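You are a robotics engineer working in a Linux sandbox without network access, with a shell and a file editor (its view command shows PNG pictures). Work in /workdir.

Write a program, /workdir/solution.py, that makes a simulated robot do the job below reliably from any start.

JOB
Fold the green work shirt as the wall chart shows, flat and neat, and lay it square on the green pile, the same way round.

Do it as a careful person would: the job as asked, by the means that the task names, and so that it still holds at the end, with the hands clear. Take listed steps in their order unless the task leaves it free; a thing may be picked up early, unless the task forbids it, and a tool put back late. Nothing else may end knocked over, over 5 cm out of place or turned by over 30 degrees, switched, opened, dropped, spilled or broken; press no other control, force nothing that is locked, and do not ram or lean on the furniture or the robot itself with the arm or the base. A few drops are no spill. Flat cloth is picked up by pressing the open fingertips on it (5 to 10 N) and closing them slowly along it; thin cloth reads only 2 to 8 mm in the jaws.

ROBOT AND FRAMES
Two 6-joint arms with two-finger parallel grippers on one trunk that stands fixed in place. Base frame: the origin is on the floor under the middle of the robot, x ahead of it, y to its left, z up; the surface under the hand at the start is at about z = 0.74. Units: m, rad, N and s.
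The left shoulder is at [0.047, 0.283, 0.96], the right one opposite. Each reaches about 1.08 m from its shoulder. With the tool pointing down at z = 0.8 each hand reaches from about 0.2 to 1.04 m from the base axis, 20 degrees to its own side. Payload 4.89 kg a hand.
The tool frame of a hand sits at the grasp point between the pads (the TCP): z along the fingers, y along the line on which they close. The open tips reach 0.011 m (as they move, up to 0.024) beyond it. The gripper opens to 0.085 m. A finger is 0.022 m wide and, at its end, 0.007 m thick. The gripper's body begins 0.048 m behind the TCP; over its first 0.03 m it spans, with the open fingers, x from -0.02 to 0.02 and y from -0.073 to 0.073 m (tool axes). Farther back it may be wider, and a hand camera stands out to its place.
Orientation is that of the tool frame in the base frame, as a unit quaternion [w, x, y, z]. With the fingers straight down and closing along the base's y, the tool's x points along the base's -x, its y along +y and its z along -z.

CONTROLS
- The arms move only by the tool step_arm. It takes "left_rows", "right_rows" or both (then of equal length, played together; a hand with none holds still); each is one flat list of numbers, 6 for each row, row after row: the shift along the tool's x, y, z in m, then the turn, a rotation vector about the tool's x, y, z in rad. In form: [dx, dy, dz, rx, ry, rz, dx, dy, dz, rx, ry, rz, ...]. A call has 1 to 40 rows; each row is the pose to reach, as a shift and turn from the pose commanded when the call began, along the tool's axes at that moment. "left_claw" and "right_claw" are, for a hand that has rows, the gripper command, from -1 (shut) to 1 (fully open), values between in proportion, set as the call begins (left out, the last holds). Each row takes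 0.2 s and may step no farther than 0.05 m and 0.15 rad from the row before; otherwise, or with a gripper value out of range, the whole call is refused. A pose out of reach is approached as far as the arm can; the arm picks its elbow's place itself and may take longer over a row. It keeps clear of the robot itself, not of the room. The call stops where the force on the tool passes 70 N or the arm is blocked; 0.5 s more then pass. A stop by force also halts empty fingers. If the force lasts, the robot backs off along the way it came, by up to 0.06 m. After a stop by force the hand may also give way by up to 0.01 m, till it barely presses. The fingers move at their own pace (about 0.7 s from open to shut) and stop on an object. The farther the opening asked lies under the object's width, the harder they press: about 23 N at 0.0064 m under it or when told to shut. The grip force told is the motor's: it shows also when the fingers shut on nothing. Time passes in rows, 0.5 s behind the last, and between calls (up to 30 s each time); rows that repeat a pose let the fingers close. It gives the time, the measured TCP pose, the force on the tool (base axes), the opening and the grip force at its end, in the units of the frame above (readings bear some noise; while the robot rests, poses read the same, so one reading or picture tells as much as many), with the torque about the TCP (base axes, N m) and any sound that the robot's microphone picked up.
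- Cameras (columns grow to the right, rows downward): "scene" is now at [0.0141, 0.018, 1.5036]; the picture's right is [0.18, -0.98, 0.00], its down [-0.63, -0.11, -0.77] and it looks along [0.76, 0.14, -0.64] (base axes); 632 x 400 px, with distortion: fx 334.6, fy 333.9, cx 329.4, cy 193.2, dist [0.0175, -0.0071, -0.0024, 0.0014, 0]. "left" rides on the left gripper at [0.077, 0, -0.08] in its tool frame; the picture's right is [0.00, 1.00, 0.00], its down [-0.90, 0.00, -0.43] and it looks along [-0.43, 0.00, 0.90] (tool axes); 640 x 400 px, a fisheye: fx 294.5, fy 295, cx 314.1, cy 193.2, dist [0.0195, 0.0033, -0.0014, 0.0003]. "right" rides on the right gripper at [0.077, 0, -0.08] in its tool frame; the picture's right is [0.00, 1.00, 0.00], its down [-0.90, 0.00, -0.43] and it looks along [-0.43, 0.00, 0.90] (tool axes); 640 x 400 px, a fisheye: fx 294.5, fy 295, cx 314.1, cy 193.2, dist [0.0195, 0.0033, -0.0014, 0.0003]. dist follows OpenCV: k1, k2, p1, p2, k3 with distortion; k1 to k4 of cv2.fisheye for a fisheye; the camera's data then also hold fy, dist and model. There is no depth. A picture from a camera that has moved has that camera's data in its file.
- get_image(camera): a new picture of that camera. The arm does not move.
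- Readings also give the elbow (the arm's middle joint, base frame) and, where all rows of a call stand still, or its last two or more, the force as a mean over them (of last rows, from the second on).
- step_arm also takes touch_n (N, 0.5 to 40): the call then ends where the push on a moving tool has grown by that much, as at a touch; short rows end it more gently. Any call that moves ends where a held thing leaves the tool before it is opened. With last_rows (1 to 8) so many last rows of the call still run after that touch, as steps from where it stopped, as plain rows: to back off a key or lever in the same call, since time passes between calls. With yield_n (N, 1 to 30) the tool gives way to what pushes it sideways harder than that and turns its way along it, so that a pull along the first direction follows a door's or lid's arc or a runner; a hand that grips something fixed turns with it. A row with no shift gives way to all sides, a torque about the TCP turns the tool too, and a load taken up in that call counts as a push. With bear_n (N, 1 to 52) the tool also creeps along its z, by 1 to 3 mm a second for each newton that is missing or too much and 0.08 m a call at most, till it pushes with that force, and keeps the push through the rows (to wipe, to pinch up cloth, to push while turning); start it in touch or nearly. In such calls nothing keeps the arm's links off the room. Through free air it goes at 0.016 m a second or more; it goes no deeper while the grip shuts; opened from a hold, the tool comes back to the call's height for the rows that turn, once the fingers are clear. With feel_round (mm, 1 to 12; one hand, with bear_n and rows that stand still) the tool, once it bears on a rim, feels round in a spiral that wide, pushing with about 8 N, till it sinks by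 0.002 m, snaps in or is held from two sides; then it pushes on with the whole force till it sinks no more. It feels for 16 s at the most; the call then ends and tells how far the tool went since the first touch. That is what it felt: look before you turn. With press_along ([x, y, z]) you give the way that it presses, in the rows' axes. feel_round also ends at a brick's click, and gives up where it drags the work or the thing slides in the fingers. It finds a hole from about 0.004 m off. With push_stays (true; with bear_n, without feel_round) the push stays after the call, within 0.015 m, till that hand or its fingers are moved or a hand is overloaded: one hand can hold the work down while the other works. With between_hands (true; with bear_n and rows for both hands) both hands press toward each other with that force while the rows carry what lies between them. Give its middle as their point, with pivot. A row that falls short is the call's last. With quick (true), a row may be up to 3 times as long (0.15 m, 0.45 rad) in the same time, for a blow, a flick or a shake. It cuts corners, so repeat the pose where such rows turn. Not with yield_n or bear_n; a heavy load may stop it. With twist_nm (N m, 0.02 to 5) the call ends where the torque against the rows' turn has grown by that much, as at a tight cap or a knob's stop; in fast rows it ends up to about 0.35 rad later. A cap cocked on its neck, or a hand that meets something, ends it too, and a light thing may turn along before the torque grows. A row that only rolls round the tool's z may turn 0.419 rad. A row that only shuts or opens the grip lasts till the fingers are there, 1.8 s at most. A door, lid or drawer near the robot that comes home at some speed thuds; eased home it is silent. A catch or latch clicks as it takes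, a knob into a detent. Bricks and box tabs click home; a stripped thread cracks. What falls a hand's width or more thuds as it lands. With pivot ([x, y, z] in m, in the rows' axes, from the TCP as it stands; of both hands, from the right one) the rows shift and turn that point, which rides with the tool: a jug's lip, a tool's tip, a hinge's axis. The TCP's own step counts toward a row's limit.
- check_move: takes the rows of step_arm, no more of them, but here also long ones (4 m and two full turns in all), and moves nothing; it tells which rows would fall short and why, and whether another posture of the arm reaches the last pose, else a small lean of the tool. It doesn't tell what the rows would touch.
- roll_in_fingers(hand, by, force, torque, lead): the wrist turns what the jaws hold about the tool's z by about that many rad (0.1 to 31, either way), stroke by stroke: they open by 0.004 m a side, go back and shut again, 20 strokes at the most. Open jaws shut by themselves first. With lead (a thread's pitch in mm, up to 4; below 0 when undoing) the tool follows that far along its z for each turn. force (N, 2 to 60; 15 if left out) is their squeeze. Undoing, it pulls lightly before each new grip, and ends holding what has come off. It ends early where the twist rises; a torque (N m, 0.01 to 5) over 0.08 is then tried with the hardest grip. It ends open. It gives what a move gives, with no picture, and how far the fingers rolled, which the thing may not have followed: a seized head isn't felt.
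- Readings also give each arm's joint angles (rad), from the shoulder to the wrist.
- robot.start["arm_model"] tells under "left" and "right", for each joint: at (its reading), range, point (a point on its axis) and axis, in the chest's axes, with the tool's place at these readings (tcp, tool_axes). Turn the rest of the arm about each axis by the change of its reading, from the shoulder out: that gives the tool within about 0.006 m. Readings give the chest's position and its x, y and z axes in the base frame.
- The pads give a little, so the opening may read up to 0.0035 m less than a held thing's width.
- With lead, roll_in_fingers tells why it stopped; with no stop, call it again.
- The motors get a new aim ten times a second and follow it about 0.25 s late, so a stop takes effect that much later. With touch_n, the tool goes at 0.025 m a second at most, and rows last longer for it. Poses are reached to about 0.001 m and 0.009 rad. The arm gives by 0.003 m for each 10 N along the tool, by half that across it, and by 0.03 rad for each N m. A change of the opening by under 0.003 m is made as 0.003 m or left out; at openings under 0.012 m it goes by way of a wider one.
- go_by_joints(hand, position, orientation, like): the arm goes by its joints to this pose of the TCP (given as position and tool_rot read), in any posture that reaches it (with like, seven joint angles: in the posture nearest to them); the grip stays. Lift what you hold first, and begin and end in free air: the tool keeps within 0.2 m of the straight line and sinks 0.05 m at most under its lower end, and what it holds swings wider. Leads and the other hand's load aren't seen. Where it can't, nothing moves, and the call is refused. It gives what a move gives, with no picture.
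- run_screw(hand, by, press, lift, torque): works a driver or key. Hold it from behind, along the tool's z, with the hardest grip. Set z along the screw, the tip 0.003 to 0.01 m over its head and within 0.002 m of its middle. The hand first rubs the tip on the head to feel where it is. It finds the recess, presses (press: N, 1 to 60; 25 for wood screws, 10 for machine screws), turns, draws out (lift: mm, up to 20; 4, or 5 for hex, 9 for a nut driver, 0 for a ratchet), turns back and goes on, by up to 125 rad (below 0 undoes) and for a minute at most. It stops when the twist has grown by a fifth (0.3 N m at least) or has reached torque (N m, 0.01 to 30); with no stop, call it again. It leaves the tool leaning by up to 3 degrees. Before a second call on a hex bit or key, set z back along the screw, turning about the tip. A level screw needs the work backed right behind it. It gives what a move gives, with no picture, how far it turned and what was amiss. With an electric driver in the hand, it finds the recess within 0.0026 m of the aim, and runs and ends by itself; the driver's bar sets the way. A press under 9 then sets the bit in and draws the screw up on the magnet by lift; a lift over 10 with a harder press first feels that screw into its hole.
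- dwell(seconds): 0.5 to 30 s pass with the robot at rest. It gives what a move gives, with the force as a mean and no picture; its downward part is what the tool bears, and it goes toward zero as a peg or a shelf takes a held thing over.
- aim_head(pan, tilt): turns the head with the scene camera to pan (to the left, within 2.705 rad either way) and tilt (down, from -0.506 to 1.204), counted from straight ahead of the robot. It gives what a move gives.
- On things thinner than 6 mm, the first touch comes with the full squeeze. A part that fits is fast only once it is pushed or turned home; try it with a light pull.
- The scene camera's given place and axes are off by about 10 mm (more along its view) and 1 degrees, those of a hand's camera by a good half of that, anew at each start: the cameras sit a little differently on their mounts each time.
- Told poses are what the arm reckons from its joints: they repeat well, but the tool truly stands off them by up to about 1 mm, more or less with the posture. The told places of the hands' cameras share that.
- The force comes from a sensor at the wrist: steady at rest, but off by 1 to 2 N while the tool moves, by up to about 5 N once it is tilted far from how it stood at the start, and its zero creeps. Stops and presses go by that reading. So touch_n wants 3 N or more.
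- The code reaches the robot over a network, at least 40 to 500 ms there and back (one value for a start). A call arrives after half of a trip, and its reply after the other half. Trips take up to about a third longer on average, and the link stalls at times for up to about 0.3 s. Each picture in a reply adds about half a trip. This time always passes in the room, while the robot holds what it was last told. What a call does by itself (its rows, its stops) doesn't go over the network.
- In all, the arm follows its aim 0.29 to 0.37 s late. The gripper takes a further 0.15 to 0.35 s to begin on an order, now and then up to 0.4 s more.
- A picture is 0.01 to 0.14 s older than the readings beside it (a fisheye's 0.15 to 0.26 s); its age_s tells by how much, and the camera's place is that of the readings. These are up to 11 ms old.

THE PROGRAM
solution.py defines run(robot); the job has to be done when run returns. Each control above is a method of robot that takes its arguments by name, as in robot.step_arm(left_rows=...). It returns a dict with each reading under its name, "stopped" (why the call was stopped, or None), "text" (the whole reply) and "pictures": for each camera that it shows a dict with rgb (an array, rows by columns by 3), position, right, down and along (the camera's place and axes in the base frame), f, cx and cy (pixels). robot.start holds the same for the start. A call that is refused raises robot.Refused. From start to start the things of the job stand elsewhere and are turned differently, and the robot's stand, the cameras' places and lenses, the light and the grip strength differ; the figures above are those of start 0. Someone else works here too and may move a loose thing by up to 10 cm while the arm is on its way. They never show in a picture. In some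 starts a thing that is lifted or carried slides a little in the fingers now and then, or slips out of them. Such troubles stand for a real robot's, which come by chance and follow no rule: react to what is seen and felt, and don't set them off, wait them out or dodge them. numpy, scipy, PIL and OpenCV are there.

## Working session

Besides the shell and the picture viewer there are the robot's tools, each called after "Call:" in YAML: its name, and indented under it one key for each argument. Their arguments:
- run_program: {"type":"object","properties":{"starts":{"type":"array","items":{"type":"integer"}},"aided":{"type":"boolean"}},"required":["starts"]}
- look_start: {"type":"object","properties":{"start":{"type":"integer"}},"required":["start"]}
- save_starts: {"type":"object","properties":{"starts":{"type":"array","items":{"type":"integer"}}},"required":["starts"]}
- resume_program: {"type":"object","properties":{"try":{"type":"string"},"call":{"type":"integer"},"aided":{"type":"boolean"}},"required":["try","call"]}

Start 0 reads:
time: 0.0
left_position: [0.5057, 0.2424, 1.04]
left_tool_rot: [0.0, 0.0, 1.0, 0.0]
left_wrist_force: [0.0, 0.0, 0.0]
left_ft_torque: [0.0, 0.0, 0.0]
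left_gripper_width: 0.0852
left_finger_force: 0.0
left_joint angles: [0.096, -0.042, 0.0, 1.878, 1.836, 1.571, 0.096]
left_elbow: [0.0419, 0.4148, 1.385]
right_position: [0.5267, -0.1915, 1.1123]
right_tool_rot: [0.0, 0.0, 1.0, 0.0]
right_wrist_force: [0.0, 0.0, 0.0]
right_ft_torque: [0.0, 0.0, 0.0]
right_gripper_width: 0.0852
right_finger_force: 0.0
right_joint angles: [0.194, 0.026, 0.0, 1.621, 1.648, 1.571, 0.194]
right_elbow: [0.0701, -0.4111, 1.3851]
chest position: [0.0001, 0.0001, 0.9602]
chest axes: [[1.0, 0.0, 0.0], [0.0, 1.0, 0.0], [0.0, 0.0, 1.0]]
head pan, tilt: [0.178, 0.689]
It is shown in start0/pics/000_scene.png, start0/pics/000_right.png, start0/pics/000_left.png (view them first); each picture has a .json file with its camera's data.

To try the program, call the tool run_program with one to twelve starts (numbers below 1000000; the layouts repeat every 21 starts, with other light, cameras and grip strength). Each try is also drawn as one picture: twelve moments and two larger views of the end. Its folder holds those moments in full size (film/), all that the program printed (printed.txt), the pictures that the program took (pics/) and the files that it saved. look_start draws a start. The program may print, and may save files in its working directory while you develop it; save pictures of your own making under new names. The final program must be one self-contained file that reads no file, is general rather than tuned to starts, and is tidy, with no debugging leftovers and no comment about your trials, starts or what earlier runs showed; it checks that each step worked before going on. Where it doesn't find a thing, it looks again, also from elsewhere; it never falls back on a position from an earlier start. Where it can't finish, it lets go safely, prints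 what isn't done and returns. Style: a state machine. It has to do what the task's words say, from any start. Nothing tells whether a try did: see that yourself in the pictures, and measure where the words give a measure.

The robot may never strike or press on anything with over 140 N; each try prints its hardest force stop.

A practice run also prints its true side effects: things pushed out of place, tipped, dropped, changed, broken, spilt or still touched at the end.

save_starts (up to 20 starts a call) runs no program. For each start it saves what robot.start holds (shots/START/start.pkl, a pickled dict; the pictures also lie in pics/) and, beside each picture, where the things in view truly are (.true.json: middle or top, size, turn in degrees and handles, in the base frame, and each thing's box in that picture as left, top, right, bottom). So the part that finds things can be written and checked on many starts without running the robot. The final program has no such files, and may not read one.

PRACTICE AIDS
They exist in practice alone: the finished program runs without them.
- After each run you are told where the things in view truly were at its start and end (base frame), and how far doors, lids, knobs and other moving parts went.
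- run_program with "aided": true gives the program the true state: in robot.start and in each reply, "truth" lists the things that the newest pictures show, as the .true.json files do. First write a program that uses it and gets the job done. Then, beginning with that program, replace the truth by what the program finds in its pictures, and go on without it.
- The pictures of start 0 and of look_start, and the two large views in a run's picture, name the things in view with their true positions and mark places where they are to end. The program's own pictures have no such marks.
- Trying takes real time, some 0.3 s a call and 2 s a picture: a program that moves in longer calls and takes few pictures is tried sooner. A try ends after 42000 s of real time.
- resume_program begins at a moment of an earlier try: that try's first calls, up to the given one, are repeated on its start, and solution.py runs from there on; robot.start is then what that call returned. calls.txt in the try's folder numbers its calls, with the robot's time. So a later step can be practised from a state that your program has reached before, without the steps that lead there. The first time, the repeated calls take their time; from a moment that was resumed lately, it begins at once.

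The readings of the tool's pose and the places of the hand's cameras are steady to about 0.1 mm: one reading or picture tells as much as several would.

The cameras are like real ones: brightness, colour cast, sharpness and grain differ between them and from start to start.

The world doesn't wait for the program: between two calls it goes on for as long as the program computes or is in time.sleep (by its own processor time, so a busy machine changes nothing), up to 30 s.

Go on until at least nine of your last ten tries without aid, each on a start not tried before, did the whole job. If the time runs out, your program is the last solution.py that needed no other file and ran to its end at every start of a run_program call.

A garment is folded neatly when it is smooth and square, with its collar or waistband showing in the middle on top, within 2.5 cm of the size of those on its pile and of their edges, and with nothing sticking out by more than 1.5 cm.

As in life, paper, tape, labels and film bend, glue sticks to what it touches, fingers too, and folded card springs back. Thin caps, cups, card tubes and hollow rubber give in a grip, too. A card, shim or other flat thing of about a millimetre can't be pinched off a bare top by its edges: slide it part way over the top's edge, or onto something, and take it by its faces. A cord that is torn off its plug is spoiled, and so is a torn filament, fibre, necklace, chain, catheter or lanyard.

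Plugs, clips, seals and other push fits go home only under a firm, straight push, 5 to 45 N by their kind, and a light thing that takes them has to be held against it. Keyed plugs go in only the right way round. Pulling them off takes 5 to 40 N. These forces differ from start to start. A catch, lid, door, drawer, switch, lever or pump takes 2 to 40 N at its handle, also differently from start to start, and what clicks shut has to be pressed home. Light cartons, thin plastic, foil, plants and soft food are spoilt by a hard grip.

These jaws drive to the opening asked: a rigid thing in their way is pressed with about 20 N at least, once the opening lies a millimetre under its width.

```bash
cd /workdir; ls -laR . | head -50; cat start0/pics/*.json; nproc; free -g; python3 -c "import cv2, numpy, scipy; print(cv2.__version__, numpy.__version__, scipy.__version__)"; pip list 2>/dev/null
```

```text
.:
total 16
drwxr-xr-x  4 agent agent 4096 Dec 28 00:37 .
drwxr-xr-x 22 root  root  4096 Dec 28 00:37 ..
drwxr-xr-x  2 agent agent 4096 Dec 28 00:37 pics
drwxr-xr-x  3 agent agent 4096 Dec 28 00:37 start0

./pics:
total 8
drwxr-xr-x 2 agent agent 4096 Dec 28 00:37 .
drwxr-xr-x 4 agent agent 4096 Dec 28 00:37 ..

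./start0:
total 12
drwxr-xr-x 3 agent agent 4096 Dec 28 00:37 .
drwxr-xr-x 4 agent agent 4096 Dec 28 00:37 ..
drwxr-xr-x 2 agent agent 4096 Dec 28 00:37 pics

./start0/pics:
total 1156
drwxr-xr-x 2 agent agent   4096 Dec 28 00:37 .
drwxr-xr-x 3 agent agent   4096 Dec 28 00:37 ..
-rw-r--r-- 1 agent agent    273 Jan  1  1970 000_left.json
-rw-r--r-- 1 agent agent 379202 Jan  1  1970 000_left.png
-rw-r--r-- 1 agent agent    270 Jan  1  1970 000_right.json
-rw-r--r-- 1 agent agent 378706 Jan  1  1970 000_right.png
-rw-r--r-- 1 agent agent    274 Jan  1  1970 000_scene.json
-rw-r--r-- 1 agent agent 397319 Jan  1  1970 000_scene.png
{"position": [0.4294, 0.2422, 1.1201], "right": [-0.0004, 1.0, -0.0006], "down": [0.9032, 0.0007, 0.4292], "along": [0.4292, -0.0005, -0.9032], "f": 294.5, "cx": 314.1, "cy": 193.2, "fy": 295.0, "dist": [0.0195, 0.0033, -0.0014, 0.0003], "model": "fisheye", "age_s": 0.193}{"position": [0.4513, -0.1907, 1.1917], "right": [-0.0007, 1.0, -0.0004], "down": [0.9033, 0.0008, 0.4289], "along": [0.4289, 0.0, -0.9033], "f": 294.5, "cx": 314.1, "cy": 193.2, "fy": 295.0, "dist": [0.0195, 0.0033, -0.0014, 0.0003], "model": "fisheye", "age_s": 0.217}{"position": [0.0141, 0.018, 1.5036], "right": [0.1774, -0.9841, 0.0], "down": [-0.6255, -0.1127, -0.772], "along": [0.7598, 0.1369, -0.6356], "f": 334.6, "cx": 329.4, "cy": 193.2, "fy": 333.9, "dist": [0.0175, -0.0071, -0.0024, 0.0014, 0], "model": "radial", "age_s": 0.03}2
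               total        used        free      shared  buff/cache   available
Mem:               3           0           3           0           0           3
Swap:              0           0           0
4.12.0 2.3.5 1.16.1
```

View /workdir/start0/pics/000_scene.png

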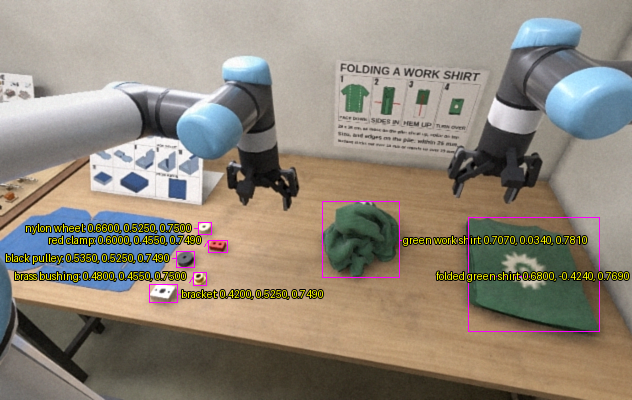

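View /workdir/start0/pics/000_left.png

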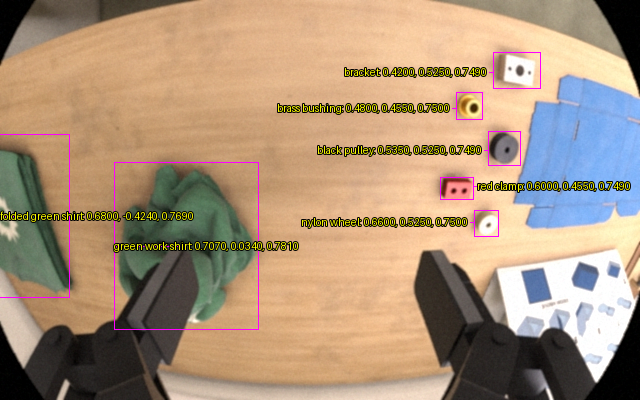

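View /workdir/start0/pics/000_right.png

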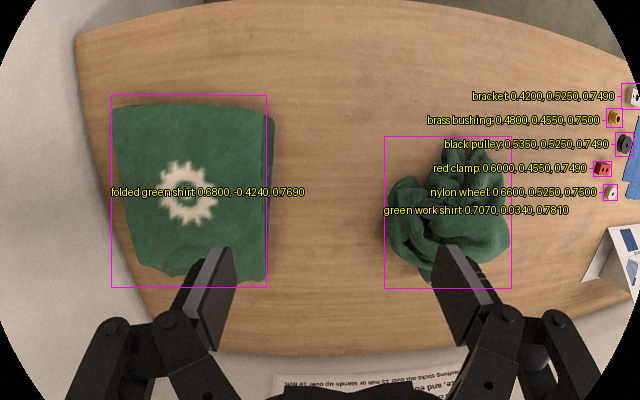

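```bash
cd /workdir; python3 -c "
import cv2
im=cv2.imread('start0/pics/000_scene.png')
c=im[50:175,325:500]
cv2.imwrite('pics/chart.png',cv2.resize(c,None,fx=6,fy=6,interpolation=cv2.INTER_CUBIC))
"; python3 -m pip list 2>/dev/null; python3 -V; which gcc g++ cc clang; python3 -c "import mujoco" ; python3 -c "import torch"; python3 -c "import numba"; python3 -c "import matplotlib"; python3 -c "import sklearn"; python3 -c "import skimage"
```

```text
Python 3.13.15which: no gcc in (/usr/local/sbin:/usr/local/bin:/usr/sbin:/usr/bin:/sbin:/bin)
which: no g++ in (/usr/local/sbin:/usr/local/bin:/usr/sbin:/usr/bin:/sbin:/bin)
which: no cc in (/usr/local/sbin:/usr/local/bin:/usr/sbin:/usr/bin:/sbin:/bin)
which: no clang in (/usr/local/sbin:/usr/local/bin:/usr/sbin:/usr/bin:/sbin:/bin)
Traceback (most recent call last):
  File "<string>", line 1, in <module>
    import torch
ModuleNotFoundError: No module named 'torch'
Traceback (most recent call last):
  File "<string>", line 1, in <module>
    import numba
ModuleNotFoundError: No module named 'numba'
Traceback (most recent call last):
  File "<string>", line 1, in <module>
    import matplotlib
ModuleNotFoundError: No module named 'matplotlib'
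Traceback (most recent call last):
  File "<string>", line 1, in <module>
    import sklearn
ModuleNotFoundError: No module named 'sklearn'
Traceback (most recent call last):
  File "<string>", line 1, in <module>
    import skimage
ModuleNotFoundError: No module named 'skimage'
```

View /workdir/pics/chart.png

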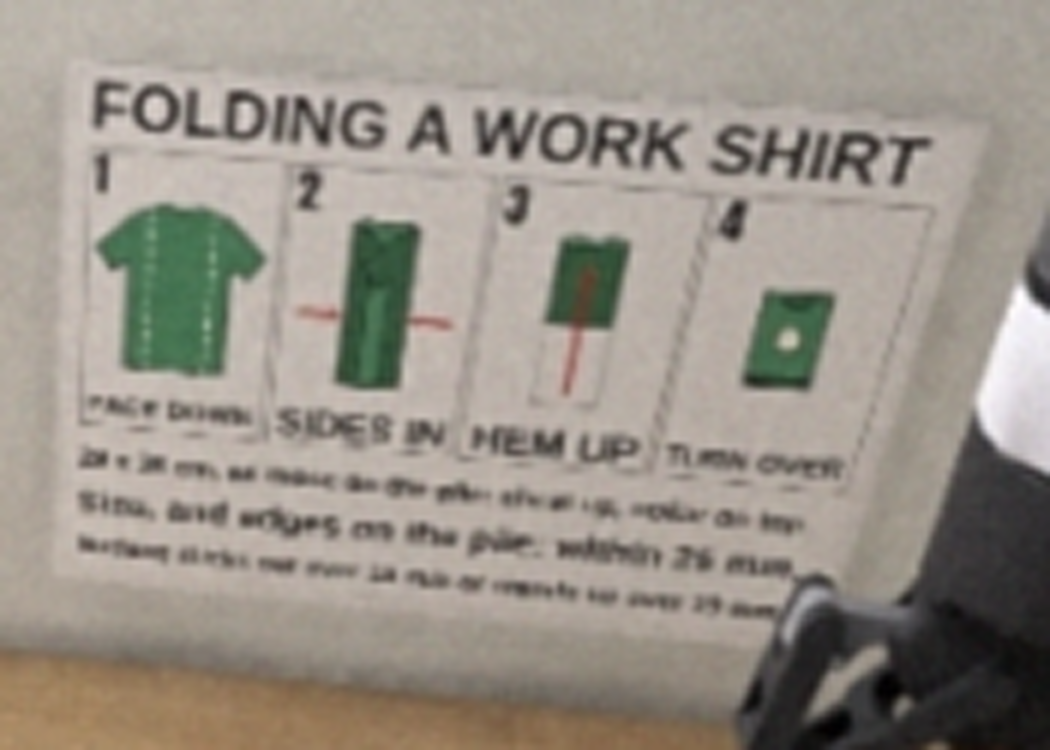

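Call:
save_starts:
  starts: [0,1,2,3,4,5,6,7,8,9,10,11,12,13,14,15,16,17,18,19]

```text
shots/0: start.pkl, pics/000_scene.true.json, pics/000_right.true.json, pics/000_left.true.json
shots/1: start.pkl, pics/000_scene.true.json, pics/000_right.true.json, pics/000_left.true.json
shots/2: start.pkl, pics/000_scene.true.json, pics/000_right.true.json, pics/000_left.true.json
shots/3: start.pkl, pics/000_scene.true.json, pics/000_right.true.json, pics/000_left.true.json
shots/4: start.pkl, pics/000_scene.true.json, pics/000_right.true.json, pics/000_left.true.json
shots/5: start.pkl, pics/000_scene.true.json, pics/000_right.true.json, pics/000_left.true.json
shots/6: start.pkl, pics/000_scene.true.json, pics/000_right.true.json, pics/000_left.true.json
shots/7: start.pkl, pics/000_scene.true.json, pics/000_right.true.json, pics/000_left.true.json
shots/8: start.pkl, pics/000_scene.true.json, pics/000_right.true.json, pics/000_left.true.json
shots/9: start.pkl, pics/000_scene.true.json, pics/000_right.true.json, pics/000_left.true.json
shots/10: start.pkl, pics/000_scene.true.json, pics/000_right.true.json, pics/000_left.true.json
shots/11: start.pkl, pics/000_scene.true.json, pics/000_right.true.json, pics/000_left.true.json
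shots/12: start.pkl, pics/000_scene.true.json, pics/000_right.true.json, pics/000_left.true.json
shots/13: start.pkl, pics/000_scene.true.json, pics/000_right.true.json, pics/000_left.true.json
shots/14: start.pkl, pics/000_scene.true.json, pics/000_right.true.json, pics/000_left.true.json
shots/15: start.pkl, pics/000_scene.true.json, pics/000_right.true.json, pics/000_left.true.json
shots/16: start.pkl, pics/000_scene.true.json, pics/000_right.true.json, pics/000_left.true.json
shots/17: start.pkl, pics/000_scene.true.json, pics/000_right.true.json, pics/000_left.true.json
shots/18: start.pkl, pics/000_scene.true.json, pics/000_right.true.json, pics/000_left.true.json
shots/19: start.pkl, pics/000_scene.true.json, pics/000_right.true.json, pics/000_left.true.json
```

Call:
save_starts:
  starts: [20,21,22,42]

```text
shots/20: start.pkl, pics/000_scene.true.json, pics/000_right.true.json, pics/000_left.true.json
shots/21: start.pkl, pics/000_scene.true.json, pics/000_right.true.json, pics/000_left.true.json
shots/22: start.pkl, pics/000_scene.true.json, pics/000_right.true.json, pics/000_left.true.json
shots/42: start.pkl, pics/000_scene.true.json, pics/000_right.true.json, pics/000_left.true.json
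```

```bash
cd /workdir; ls shots/0 shots/0/pics; cat shots/0/pics/000_scene.true.json; python3 -c "
import pickle
d=pickle.load(open('shots/0/start.pkl','rb'))
for k,v in d.items():
    if k=='pictures':
        for kk,vv in v.items(): print(kk,{a:(b if a!='rgb' else b.shape) for a,b in vv.items()})
    else: print(k,':',v)
"
python3 -c "
import cv2,numpy as np
for g in range(2):
    ims=[cv2.imread(f'shots/{i}/pics/000_scene.png') for i in range(g*12,g*12+12) if i<21]
    ims=[cv2.resize(i,(632,400)) for i in ims]
    while len(ims)<12: ims.append(ims[0]*0)
    cv2.imwrite(f'pics/m{g}.png',np.vstack([np.hstack(ims[r*3:r*3+3]) for r in range(4)]))
"
```

```text
shots/0:
pics
start.pkl

shots/0/pics:
000_left.json
000_left.png
000_left.true.json
000_right.json
000_right.png
000_right.true.json
000_scene.json
000_scene.png
000_scene.true.json
{"time_s": 0.0, "things": [{"name": "green work shirt", "centre": [0.707, 0.034, 0.781], "corners": [[0.561, 0.04, 0.752], [0.721, -0.079, 0.769], [0.844, 0.068, 0.742], [0.695, 0.154, 0.751]], "top_z": 0.881, "own_corners": [[0.564, 0.043, 0.742], [0.702, 0.052, 0.741], [0.642, -0.062, 0.743], [0.62, 0.093, 0.741]], "lies_open": 0.13, "neck": [0.844, 0.06, 0.749], "box": [322, 201, 399, 277]}, {"name": "brass bushing", "centre": [0.48, 0.455, 0.75], "size": [0.032, 0.032, 0.02], "yaw": -90.0, "tilt": 0, "foot_top_z": [0.74, 0.76], "box": [193, 272, 206, 285]}, {"name": "red clamp", "centre": [0.6, 0.455, 0.749], "size": [0.042, 0.026, 0.018], "yaw": -90.0, "tilt": 0, "foot_top_z": [0.74, 0.758], "box": [208, 240, 227, 252]}, {"name": "black pulley", "centre": [0.535, 0.525, 0.749], "size": [0.044, 0.044, 0.018], "yaw": -90.0, "tilt": 0, "foot_top_z": [0.74, 0.758], "box": [176, 251, 194, 267]}, {"name": "bracket", "centre": [0.42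, 0.525, 0.749], "size": [0.052, 0.036, 0.019], "yaw": -90.0, "tilt": 0, "foot_top_z": [0.74, 0.759], "box": [149, 284, 177, 302]}, {"name": "nylon wheel", "centre": [0.66, 0.525, 0.75], "size": [0.036, 0.036, 0.02], "yaw": -90.0, "tilt": 0, "foot_top_z": [0.74, 0.76], "box": [198, 222, 211, 234]}, {"name": "folded green shirt", "centre": [0.68, -0.424, 0.769], "size": [0.286, 0.372, 0.02], "yaw": -95.0, "tilt": 0, "foot_top_z": [0.76, 0.779], "box": [468, 217, 599, 331]}]}stopped : None
text : time: 0.0
left_position: [0.5057, 0.2424, 1.04]
left_tool_rot: [0.0, 0.0, 1.0, 0.0]
left_wrist_force: [0.0, 0.0, 0.0]
left_ft_torque: [0.0, 0.0, 0.0]
left_gripper_width: 0.0852
left_finger_force: 0.0
left_joint angles: [0.096, -0.042, 0.0, 1.878, 1.836, 1.571, 0.096]
left_elbow: [0.0419, 0.4148, 1.385]
right_position: [0.5267, -0.1915, 1.1123]
right_tool_rot: [0.0, 0.0, 1.0, 0.0]
right_wrist_force: [0.0, 0.0, 0.0]
right_ft_torque: [0.0, 0.0, 0.0]
right_gripper_width: 0.0852
right_finger_force: 0.0
right_joint angles: [0.194, 0.026, 0.0, 1.621, 1.648, 1.571, 0.194]
right_elbow: [0.0701, -0.4111, 1.3851]
chest position: [0.0001, 0.0001, 0.9602]
chest axes: [[1.0, 0.0, 0.0], [0.0, 1.0, 0.0], [0.0, 0.0, 1.0]]
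head pan, tilt: [0.178, 0.689]
time : 0.0
left_position : [0.5057, 0.2424, 1.04]
left_tool_rot : [0.0, 0.0, 1.0, 0.0]
left_wrist_force : [0.0, 0.0, 0.0]
left_ft_torque : [0.0, 0.0, 0.0]
left_gripper_width : 0.0852
left_finger_force : 0.0
left_joint angles : [0.096, -0.042, 0.0, 1.878, 1.836, 1.571, 0.096]
left_elbow : [0.0419, 0.4148, 1.385]
right_position : [0.5267, -0.1915, 1.1123]
right_tool_rot : [0.0, 0.0, 1.0, 0.0]
right_wrist_force : [0.0, 0.0, 0.0]
right_ft_torque : [0.0, 0.0, 0.0]
right_gripper_width : 0.0852
right_finger_force : 0.0
right_joint angles : [0.194, 0.026, 0.0, 1.621, 1.648, 1.571, 0.194]
right_elbow : [0.0701, -0.4111, 1.3851]
chest position : [0.0001, 0.0001, 0.9602]
chest axes : [[1.0, 0.0, 0.0], [0.0, 1.0, 0.0], [0.0, 0.0, 1.0]]
head pan, tilt : [0.178, 0.689]
scene {'position': array([0.0141, 0.018 , 1.5036]), 'right': array([ 0.1774, -0.9841,  0.    ]), 'down': array([-0.6255, -0.1127, -0.772 ]), 'along': array([ 0.7598,  0.1369, -0.6356]), 'f': 334.6, 'cx': 329.4, 'cy': 193.2, 'fy': 333.9, 'dist': array([ 0.0175, -0.0071, -0.0024,  0.0014,  0.    ]), 'model': 'radial', 'age_s': 0.03, 'rgb': (400, 632, 3)}
right {'position': array([ 0.4513, -0.1907,  1.1917]), 'right': array([-7.e-04,  1.e+00, -4.e-04]), 'down': array([9.033e-01, 8.000e-04, 4.289e-01]), 'along': array([ 0.4289,  0.    , -0.9033]), 'f': 294.5, 'cx': 314.1, 'cy': 193.2, 'fy': 295.0, 'dist': array([ 0.0195,  0.0033, -0.0014,  0.0003]), 'model': 'fisheye', 'age_s': 0.217, 'rgb': (400, 640, 3)}
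left {'position': array([0.4294, 0.2422, 1.1201]), 'right': array([-4.e-04,  1.e+00, -6.e-04]), 'down': array([9.032e-01, 7.000e-04, 4.292e-01]), 'along': array([ 4.292e-01, -5.000e-04, -9.032e-01]), 'f': 294.5, 'cx': 314.1, 'cy': 193.2, 'fy': 295.0, 'dist': array([ 0.0195,  0.0033, -0.0014,  0.0003]), 'model': 'fisheye', 'age_s': 0.193, 'rgb': (400, 640, 3)}
arm_model : {'left': {'at': [0.09634, -0.04154, 0.0, 1.8771, 1.83574, 1.5708, 0.09617], 'range': [[-2.96706, 2.96706], [-1.65806, 1.95477], [0.0, 0.0], [0.03491, 2.86234], [-1.15192, 4.76475], [-2.96706, 2.96706], [-3.05433, 3.05433]], 'point': [[0.06, 0.42, 0.0], [0.0467, 0.2826, 0.0], [0.0467, 0.2826, 0.0], [0.0417, 0.4147, 0.4246], [0.4183, 0.3783, 0.322], [0.4061, 0.2519, 0.322], [0.5057, 0.2423, 0.2221]], 'axis': [[0.0, 0.0, -1.0], [0.0963, 0.9954, 0.0], [0.0, 0.0, 0.0], [0.0963, 0.9954, 0.0], [-0.0963, -0.9954, 0.0], [0.9954, -0.0963, 0.0002], [-0.0002, -0.0001, 1.0]], 'slides': [False, False, False, False, False, False, False], 'tcp': [0.5057, 0.2423, 0.08], 'tool_axes': [[-1.0, 0.0002, -0.0002], [0.0002, 1.0, 0.0001], [0.0002, 0.0001, -1.0]]}, 'right': {'at': [0.19426, 0.0267, 0.0, 1.62193, 1.64829, 1.5701, 0.19391], 'range': [[-2.96706, 2.96706], [-1.65806, 1.95477], [0.0, 0.0], [0.03491, 2.86234], [-1.15192, 4.76475], [-2.96706, 2.96706], [-3.05433, 3.05433]], 'point': [[0.06, -0.42, 0.0], [0.0334, -0.2846, 0.0], [0.0334, -0.2846, 0.0], [0.0698, -0.4109, 0.4248], [0.4533, -0.3355, 0.3943], [0.4288, -0.2109, 0.3943], [0.5268, -0.1916, 0.2943]], 'axis': [[0.0, 0.0, 1.0], [-0.193, 0.9812, 0.0], [0.0, 0.0, 0.0], [-0.193, 0.9812, 0.0], [0.193, -0.9812, 0.0], [-0.9812, -0.193, 0.0004], [-0.0005, 0.0006, -1.0]], 'slides': [False, False, False, False, False, False, False], 'tcp': [0.5268, -0.1915, 0.1522], 'tool_axes':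 [[-1.0, -0.0003, 0.0005], [-0.0003, 1.0, 0.0006], [-0.0005, 0.0006, -1.0]]}}
```

```bash
cd /workdir; python3 -c "
import cv2,numpy as np,json
for g in range(2):
    ims=[cv2.imread(f'shots/{i}/pics/000_scene.png') for i in list(range(23))+[42]][g*12:g*12+12]
    ims=[cv2.resize(i,(632,400)) for i in ims]
    cv2.imwrite(f'pics/m{g}.png',np.vstack([np.hstack(ims[r*3:r*3+3]) for r in range(4)]))
for i in list(range(23))+[42]:
    T={}
    for c in ['scene','left','right']:
        for t in json.load(open(f'shots/{i}/pics/000_{c}.true.json'))['things']: T[t['name']]=t
    print(i)
    for n,t in T.items():
        if 'shirt' in n: print('   ',{k:v for k,v in t.items() if k not in ('box','corners','own_corners')})
    print('   ',[(n,t['centre'][:2]) for n,t in T.items() if 'shirt' not in n])
"
```

```text
0
    {'name': 'green work shirt', 'centre': [0.707, 0.034, 0.781], 'top_z': 0.881, 'lies_open': 0.13, 'neck': [0.844, 0.06, 0.749]}
    {'name': 'folded green shirt', 'centre': [0.68, -0.424, 0.769], 'size': [0.286, 0.372, 0.02], 'yaw': -95.0, 'tilt': 0, 'foot_top_z': [0.76, 0.779]}
    [('brass bushing', [0.48, 0.455]), ('red clamp', [0.6, 0.455]), ('black pulley', [0.535, 0.525]), ('bracket', [0.42, 0.525]), ('nylon wheel', [0.66, 0.525])]
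1
    {'name': 'green work shirt', 'centre': [0.713, -0.326, 0.781], 'top_z': 0.881, 'lies_open': 0.13, 'neck': [0.853, -0.333, 0.749]}
    [('brass bushing', [0.53, 0.105]), ('red clamp', [0.65, 0.105]), ('black pulley', [0.585, 0.175]), ('bracket', [0.47, 0.175]), ('nylon wheel', [0.71, 0.175]), ('blue box inner wall', [0.595, 0.252]), ('blue box wall top', [0.595, 0.279]), ('blue box front wall', [0.595, 0.307]), ('blue box left front ear', [0.479, 0.306])]
2
    {'name': 'green work shirt', 'centre': [0.659, -0.344, 0.781], 'top_z': 0.881, 'lies_open': 0.13, 'neck': [0.795, -0.38, 0.749]}
    {'name': 'folded green shirt', 'centre': [0.577, -0.74, 0.749], 'size': [0.286, 0.372, 0.02], 'yaw': -79.0, 'tilt': 0, 'foot_top_z': [0.736, 0.762]}
    [('brass bushing', [0.43, 0.105]), ('red clamp', [0.55, 0.105]), ('black pulley', [0.485, 0.175]), ('bracket', [0.37, 0.175]), ('nylon wheel', [0.61, 0.175]), ('blue box inner wall', [0.495, 0.252])]
3
    {'name': 'green work shirt', 'centre': [0.698, -0.039, 0.781], 'top_z': 0.881, 'lies_open': 0.13, 'neck': [0.837, -0.061, 0.749]}
    {'name': 'folded green shirt', 'centre': [0.601, -0.414, 0.749], 'size': [0.286, 0.372, 0.02], 'yaw': -102.0, 'tilt': 0, 'foot_top_z': [0.736, 0.762]}
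    [('red clamp', [0.55, 0.405]), ('brass bushing', [0.43, 0.405]), ('nylon wheel', [0.61, 0.475]), ('black pulley', [0.485, 0.475]), ('bracket', [0.37, 0.475])]
4
    {'name': 'green work shirt', 'centre': [0.615, 0.085, 0.781], 'top_z': 0.881, 'lies_open': 0.13, 'neck': [0.755, 0.082, 0.749]}
    {'name': 'folded green shirt', 'centre': [0.582, -0.398, 0.749], 'size': [0.286, 0.372, 0.02], 'yaw': -102.0, 'tilt': 0, 'foot_top_z': [0.736, 0.762]}
    [('red clamp', [0.5, 0.455]), ('nylon wheel', [0.56, 0.525]), ('brass bushing', [0.38, 0.455]), ('black pulley', [0.435, 0.525]), ('blue box inner wall', [0.445, 0.602]), ('bracket', [0.32, 0.525]), ('blue box right front ear', [0.561, 0.656]), ('blue box wall top', [0.445, 0.629]), ('blue box front wall', [0.445, 0.657])]
5
    {'name': 'green work shirt', 'centre': [0.572, 0.045, 0.781], 'top_z': 0.881, 'lies_open': 0.13, 'neck': [0.712, 0.054, 0.749]}
    {'name': 'folded green shirt', 'centre': [0.481, -0.376, 0.749], 'size': [0.286, 0.372, 0.02], 'yaw': -92.0, 'tilt': 0, 'foot_top_z': [0.736, 0.762]}
    [('red clamp', [0.45, 0.405]), ('nylon wheel', [0.51, 0.475]), ('brass bushing', [0.33, 0.405]), ('black pulley', [0.385, 0.475])]
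6
    {'name': 'green work shirt', 'centre': [0.642, -0.005, 0.781], 'top_z': 0.881, 'lies_open': 0.13, 'neck': [0.782, -0.019, 0.749]}
    [('red clamp', [0.6, 0.355]), ('brass bushing', [0.48, 0.355]), ('black pulley', [0.535, 0.425]), ('nylon wheel', [0.66, 0.425]), ('bracket', [0.42, 0.425]), ('blue box inner wall', [0.545, 0.502]), ('blue box wall top', [0.545, 0.529]), ('blue box front wall', [0.545, 0.557]), ('blue box right front ear', [0.661, 0.556])]
7
    {'name': 'green work shirt', 'centre': [0.591, 0.063, 0.781], 'top_z': 0.881, 'lies_open': 0.13, 'neck': [0.716, -0.001, 0.749]}
    {'name': 'folded green shirt', 'centre': [0.52, -0.382, 0.749], 'size': [0.286, 0.372, 0.02], 'yaw': -94.0, 'tilt': 0, 'foot_top_z': [0.736, 0.762]}
    [('red clamp', [0.5, 0.505]), ('nylon wheel', [0.56, 0.575]), ('black pulley', [0.435, 0.575]), ('brass bushing', [0.38, 0.505]), ('blue box inner wall', [0.445, 0.652]), ('blue box right front ear', [0.561, 0.706]), ('blue box wall top', [0.445, 0.679])]
8
    {'name': 'green work shirt', 'centre': [0.468, 0.032, 0.781], 'top_z': 0.881, 'lies_open': 0.13, 'neck': [0.593, -0.033, 0.749]}
    {'name': 'folded green shirt', 'centre': [0.582, -0.457, 0.749], 'size': [0.286, 0.372, 0.02], 'yaw': -100.0, 'tilt': 0, 'foot_top_z': [0.736, 0.762]}
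    [('red clamp', [0.45, 0.405]), ('nylon wheel', [0.51, 0.475]), ('brass bushing', [0.33, 0.405]), ('black pulley', [0.385, 0.475])]
9
    {'name': 'green work shirt', 'centre': [0.812, -0.308, 0.781], 'top_z': 0.881, 'lies_open': 0.13, 'neck': [0.944, -0.259, 0.749]}
    {'name': 'folded green shirt', 'centre': [0.771, -0.797, 0.769], 'size': [0.286, 0.372, 0.02], 'yaw': -87.0, 'tilt': 0, 'foot_top_z': [0.76, 0.779]}
    [('brass bushing', [0.58, 0.055]), ('bracket', [0.52, 0.125]), ('black pulley', [0.635, 0.125]), ('red clamp', [0.7, 0.055]), ('blue box inner wall', [0.645, 0.202]), ('nylon wheel', [0.76, 0.125]), ('blue box wall top', [0.645, 0.229]), ('blue box left front ear', [0.529, 0.256]), ('blue box front wall', [0.645, 0.257]), ('blue box right front ear', [0.761, 0.256]), ('blue box left side', [0.529, 0.369])]
10
    {'name': 'green work shirt', 'centre': [0.555, 0.058, 0.781], 'top_z': 0.881, 'lies_open': 0.13, 'neck': [0.691, 0.023, 0.749]}
    {'name': 'folded green shirt', 'centre': [0.57, -0.41, 0.749], 'size': [0.286, 0.372, 0.02], 'yaw': -73.0, 'tilt': 0, 'foot_top_z': [0.736, 0.762]}
    [('red clamp', [0.45, 0.405])]
11
    {'name': 'green work shirt', 'centre': [0.762, -0.218, 0.781], 'top_z': 0.881, 'lies_open': 0.13, 'neck': [0.902, -0.213, 0.749]}
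    {'name': 'folded green shirt', 'centre': [0.744, -0.595, 0.749], 'size': [0.286, 0.372, 0.02], 'yaw': -79.0, 'tilt': 0, 'foot_top_z': [0.736, 0.762]}
    [('brass bushing', [0.53, 0.205]), ('red clamp', [0.65, 0.205]), ('black pulley', [0.585, 0.275]), ('bracket', [0.47, 0.275]), ('nylon wheel', [0.71, 0.275]), ('blue box inner wall', [0.595, 0.352])]
12
    {'name': 'green work shirt', 'centre': [0.631, -0.244, 0.781], 'top_z': 0.881, 'lies_open': 0.13, 'neck': [0.769, -0.272, 0.749]}
    {'name': 'folded green shirt', 'centre': [0.628, -0.626, 0.749], 'size': [0.286, 0.372, 0.02], 'yaw': -95.0, 'tilt': 0, 'foot_top_z': [0.736, 0.762]}
    [('red clamp', [0.55, 0.205]), ('brass bushing', [0.43, 0.205]), ('nylon wheel', [0.61, 0.275]), ('black pulley', [0.485, 0.275]), ('bracket', [0.37, 0.275]), ('blue box inner wall', [0.495, 0.352]), ('blue box wall top', [0.495, 0.379]), ('blue box right front ear', [0.611, 0.406]), ('blue box front wall', [0.495, 0.407])]
13
    {'name': 'green work shirt', 'centre': [0.682, 0.033, 0.781], 'top_z': 0.881, 'lies_open': 0.13, 'neck': [0.814, 0.081, 0.749]}
    {'name': 'folded green shirt', 'centre': [0.574, -0.459, 0.749], 'size': [0.286, 0.372, 0.02], 'yaw': -85.0, 'tilt': 0, 'foot_top_z': [0.736, 0.762]}
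    [('red clamp', [0.55, 0.405]), ('brass bushing', [0.43, 0.405]), ('nylon wheel', [0.61, 0.475]), ('black pulley', [0.485, 0.475])]
14
    {'name': 'green work shirt', 'centre': [0.648, -0.079, 0.781], 'top_z': 0.881, 'lies_open': 0.13, 'neck': [0.788, -0.073, 0.749]}
    {'name': 'folded green shirt', 'centre': [0.479, -0.438, 0.749], 'size': [0.286, 0.372, 0.02], 'yaw': -93.0, 'tilt': 0, 'foot_top_z': [0.736, 0.762]}
    [('red clamp', [0.5, 0.355]), ('nylon wheel', [0.56, 0.425])]
15
    {'name': 'green work shirt', 'centre': [0.67, -0.039, 0.781], 'top_z': 0.881, 'lies_open': 0.13, 'neck': [0.81, -0.046, 0.749]}
    {'name': 'folded green shirt', 'centre': [0.684, -0.448, 0.749], 'size': [0.286, 0.372, 0.02], 'yaw': -96.0, 'tilt': 0, 'foot_top_z': [0.736, 0.762]}
    [('red clamp', [0.55, 0.405]), ('brass bushing', [0.43, 0.405]), ('black pulley', [0.485, 0.475]), ('nylon wheel', [0.61, 0.475]), ('bracket', [0.37, 0.475])]
16
    {'name': 'green work shirt', 'centre': [0.71, -0.102, 0.781], 'top_z': 0.881, 'lies_open': 0.13, 'neck': [0.85, -0.092, 0.749]}
    {'name': 'folded green shirt', 'centre': [0.64, -0.515, 0.749], 'size': [0.286, 0.372, 0.02], 'yaw': -82.0, 'tilt': 0, 'foot_top_z': [0.736, 0.762]}
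    [('brass bushing', [0.48, 0.355]), ('red clamp', [0.6, 0.355]), ('black pulley', [0.535, 0.425]), ('bracket', [0.42, 0.425]), ('nylon wheel', [0.66, 0.425])]
17
    {'name': 'green work shirt', 'centre': [0.573, 0.043, 0.781], 'top_z': 0.881, 'lies_open': 0.13, 'neck': [0.712, 0.063, 0.749]}
    {'name': 'folded green shirt', 'centre': [0.484, -0.481, 0.769], 'size': [0.286, 0.372, 0.02], 'yaw': -82.0, 'tilt': 0, 'foot_top_z': [0.76, 0.779]}
    [('red clamp', [0.45, 0.405]), ('nylon wheel', [0.51, 0.475]), ('brass bushing', [0.33, 0.405]), ('black pulley', [0.385, 0.475])]
18
    {'name': 'green work shirt', 'centre': [0.717, 0.029, 0.781], 'top_z': 0.881, 'lies_open': 0.13, 'neck': [0.853, -0.004, 0.749]}
    {'name': 'folded green shirt', 'centre': [0.616, -0.33, 0.749], 'size': [0.286, 0.372, 0.02], 'yaw': -93.0, 'tilt': 0, 'foot_top_z': [0.736, 0.762]}
    [('red clamp', [0.6, 0.455]), ('nylon wheel', [0.66, 0.525]), ('brass bushing', [0.48, 0.455]), ('black pulley', [0.535, 0.525]), ('blue box inner wall', [0.545, 0.602]), ('bracket', [0.42, 0.525]), ('blue box wall top', [0.545, 0.629]), ('blue box right front ear', [0.661, 0.656]), ('blue box front wall', [0.545, 0.657])]
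19
    {'name': 'green work shirt', 'centre': [0.722, -0.098, 0.781], 'top_z': 0.881, 'lies_open': 0.13, 'neck': [0.862, -0.113, 0.749]}
    {'name': 'folded green shirt', 'centre': [0.698, -0.497, 0.749], 'size': [0.286, 0.372, 0.02], 'yaw': -81.0, 'tilt': 0, 'foot_top_z': [0.736, 0.762]}
    [('red clamp', [0.6, 0.355]), ('brass bushing', [0.48, 0.355]), ('nylon wheel', [0.66, 0.425]), ('black pulley', [0.535, 0.425]), ('bracket', [0.42, 0.425]), ('blue box inner wall', [0.545, 0.502]), ('blue box wall top', [0.545, 0.529])]
20
    {'name': 'green work shirt', 'centre': [0.593, 0.003, 0.781], 'top_z': 0.881, 'lies_open': 0.13, 'neck': [0.72, -0.058, 0.749]}
    {'name': 'folded green shirt', 'centre': [0.611, -0.503, 0.749], 'size': [0.286, 0.372, 0.02], 'yaw': -86.0, 'tilt': 0, 'foot_top_z': [0.736, 0.762]}
    [('red clamp', [0.5, 0.355]), ('nylon wheel', [0.56, 0.425]), ('black pulley', [0.435, 0.425])]
21
    {'name': 'green work shirt', 'centre': [0.707, 0.034, 0.781], 'top_z': 0.881, 'lies_open': 0.13, 'neck': [0.844, 0.06, 0.749]}
    {'name': 'folded green shirt', 'centre': [0.697, -0.427, 0.749], 'size': [0.286, 0.372, 0.02], 'yaw': -98.0, 'tilt': 0, 'foot_top_z': [0.736, 0.762]}
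    [('red clamp', [0.6, 0.455]), ('nylon wheel', [0.66, 0.525]), ('black pulley', [0.535, 0.525]), ('brass bushing', [0.48, 0.455]), ('blue box inner wall', [0.545, 0.602])]
22
    {'name': 'green work shirt', 'centre': [0.713, -0.326, 0.781], 'top_z': 0.881, 'lies_open': 0.13, 'neck': [0.853, -0.333, 0.749]}
    [('brass bushing', [0.53, 0.105]), ('red clamp', [0.65, 0.105]), ('black pulley', [0.585, 0.175]), ('bracket', [0.47, 0.175]), ('nylon wheel', [0.71, 0.175]), ('blue box inner wall', [0.595, 0.252]), ('blue box wall top', [0.595, 0.279]), ('blue box front wall', [0.595, 0.307]), ('blue box left front ear', [0.479, 0.306]), ('blue box right front ear', [0.711, 0.306])]
42
    {'name': 'green work shirt', 'centre': [0.707, 0.034, 0.781], 'top_z': 0.881, 'lies_open': 0.13, 'neck': [0.844, 0.06, 0.749]}
    {'name': 'folded green shirt', 'centre': [0.697, -0.427, 0.749], 'size': [0.286, 0.372, 0.02], 'yaw': -98.0, 'tilt': 0, 'foot_top_z': [0.736, 0.762]}
    [('red clamp', [0.6, 0.455]), ('brass bushing', [0.48, 0.455]), ('black pulley', [0.535, 0.525]), ('nylon wheel', [0.66, 0.525]), ('bracket', [0.42, 0.525]), ('blue box inner wall', [0.545, 0.602]), ('blue box wall top', [0.545, 0.629]), ('blue box front wall', [0.545, 0.657]), ('blue box right front ear', [0.661, 0.656]), ('blue box left front ear', [0.429, 0.656])]
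```

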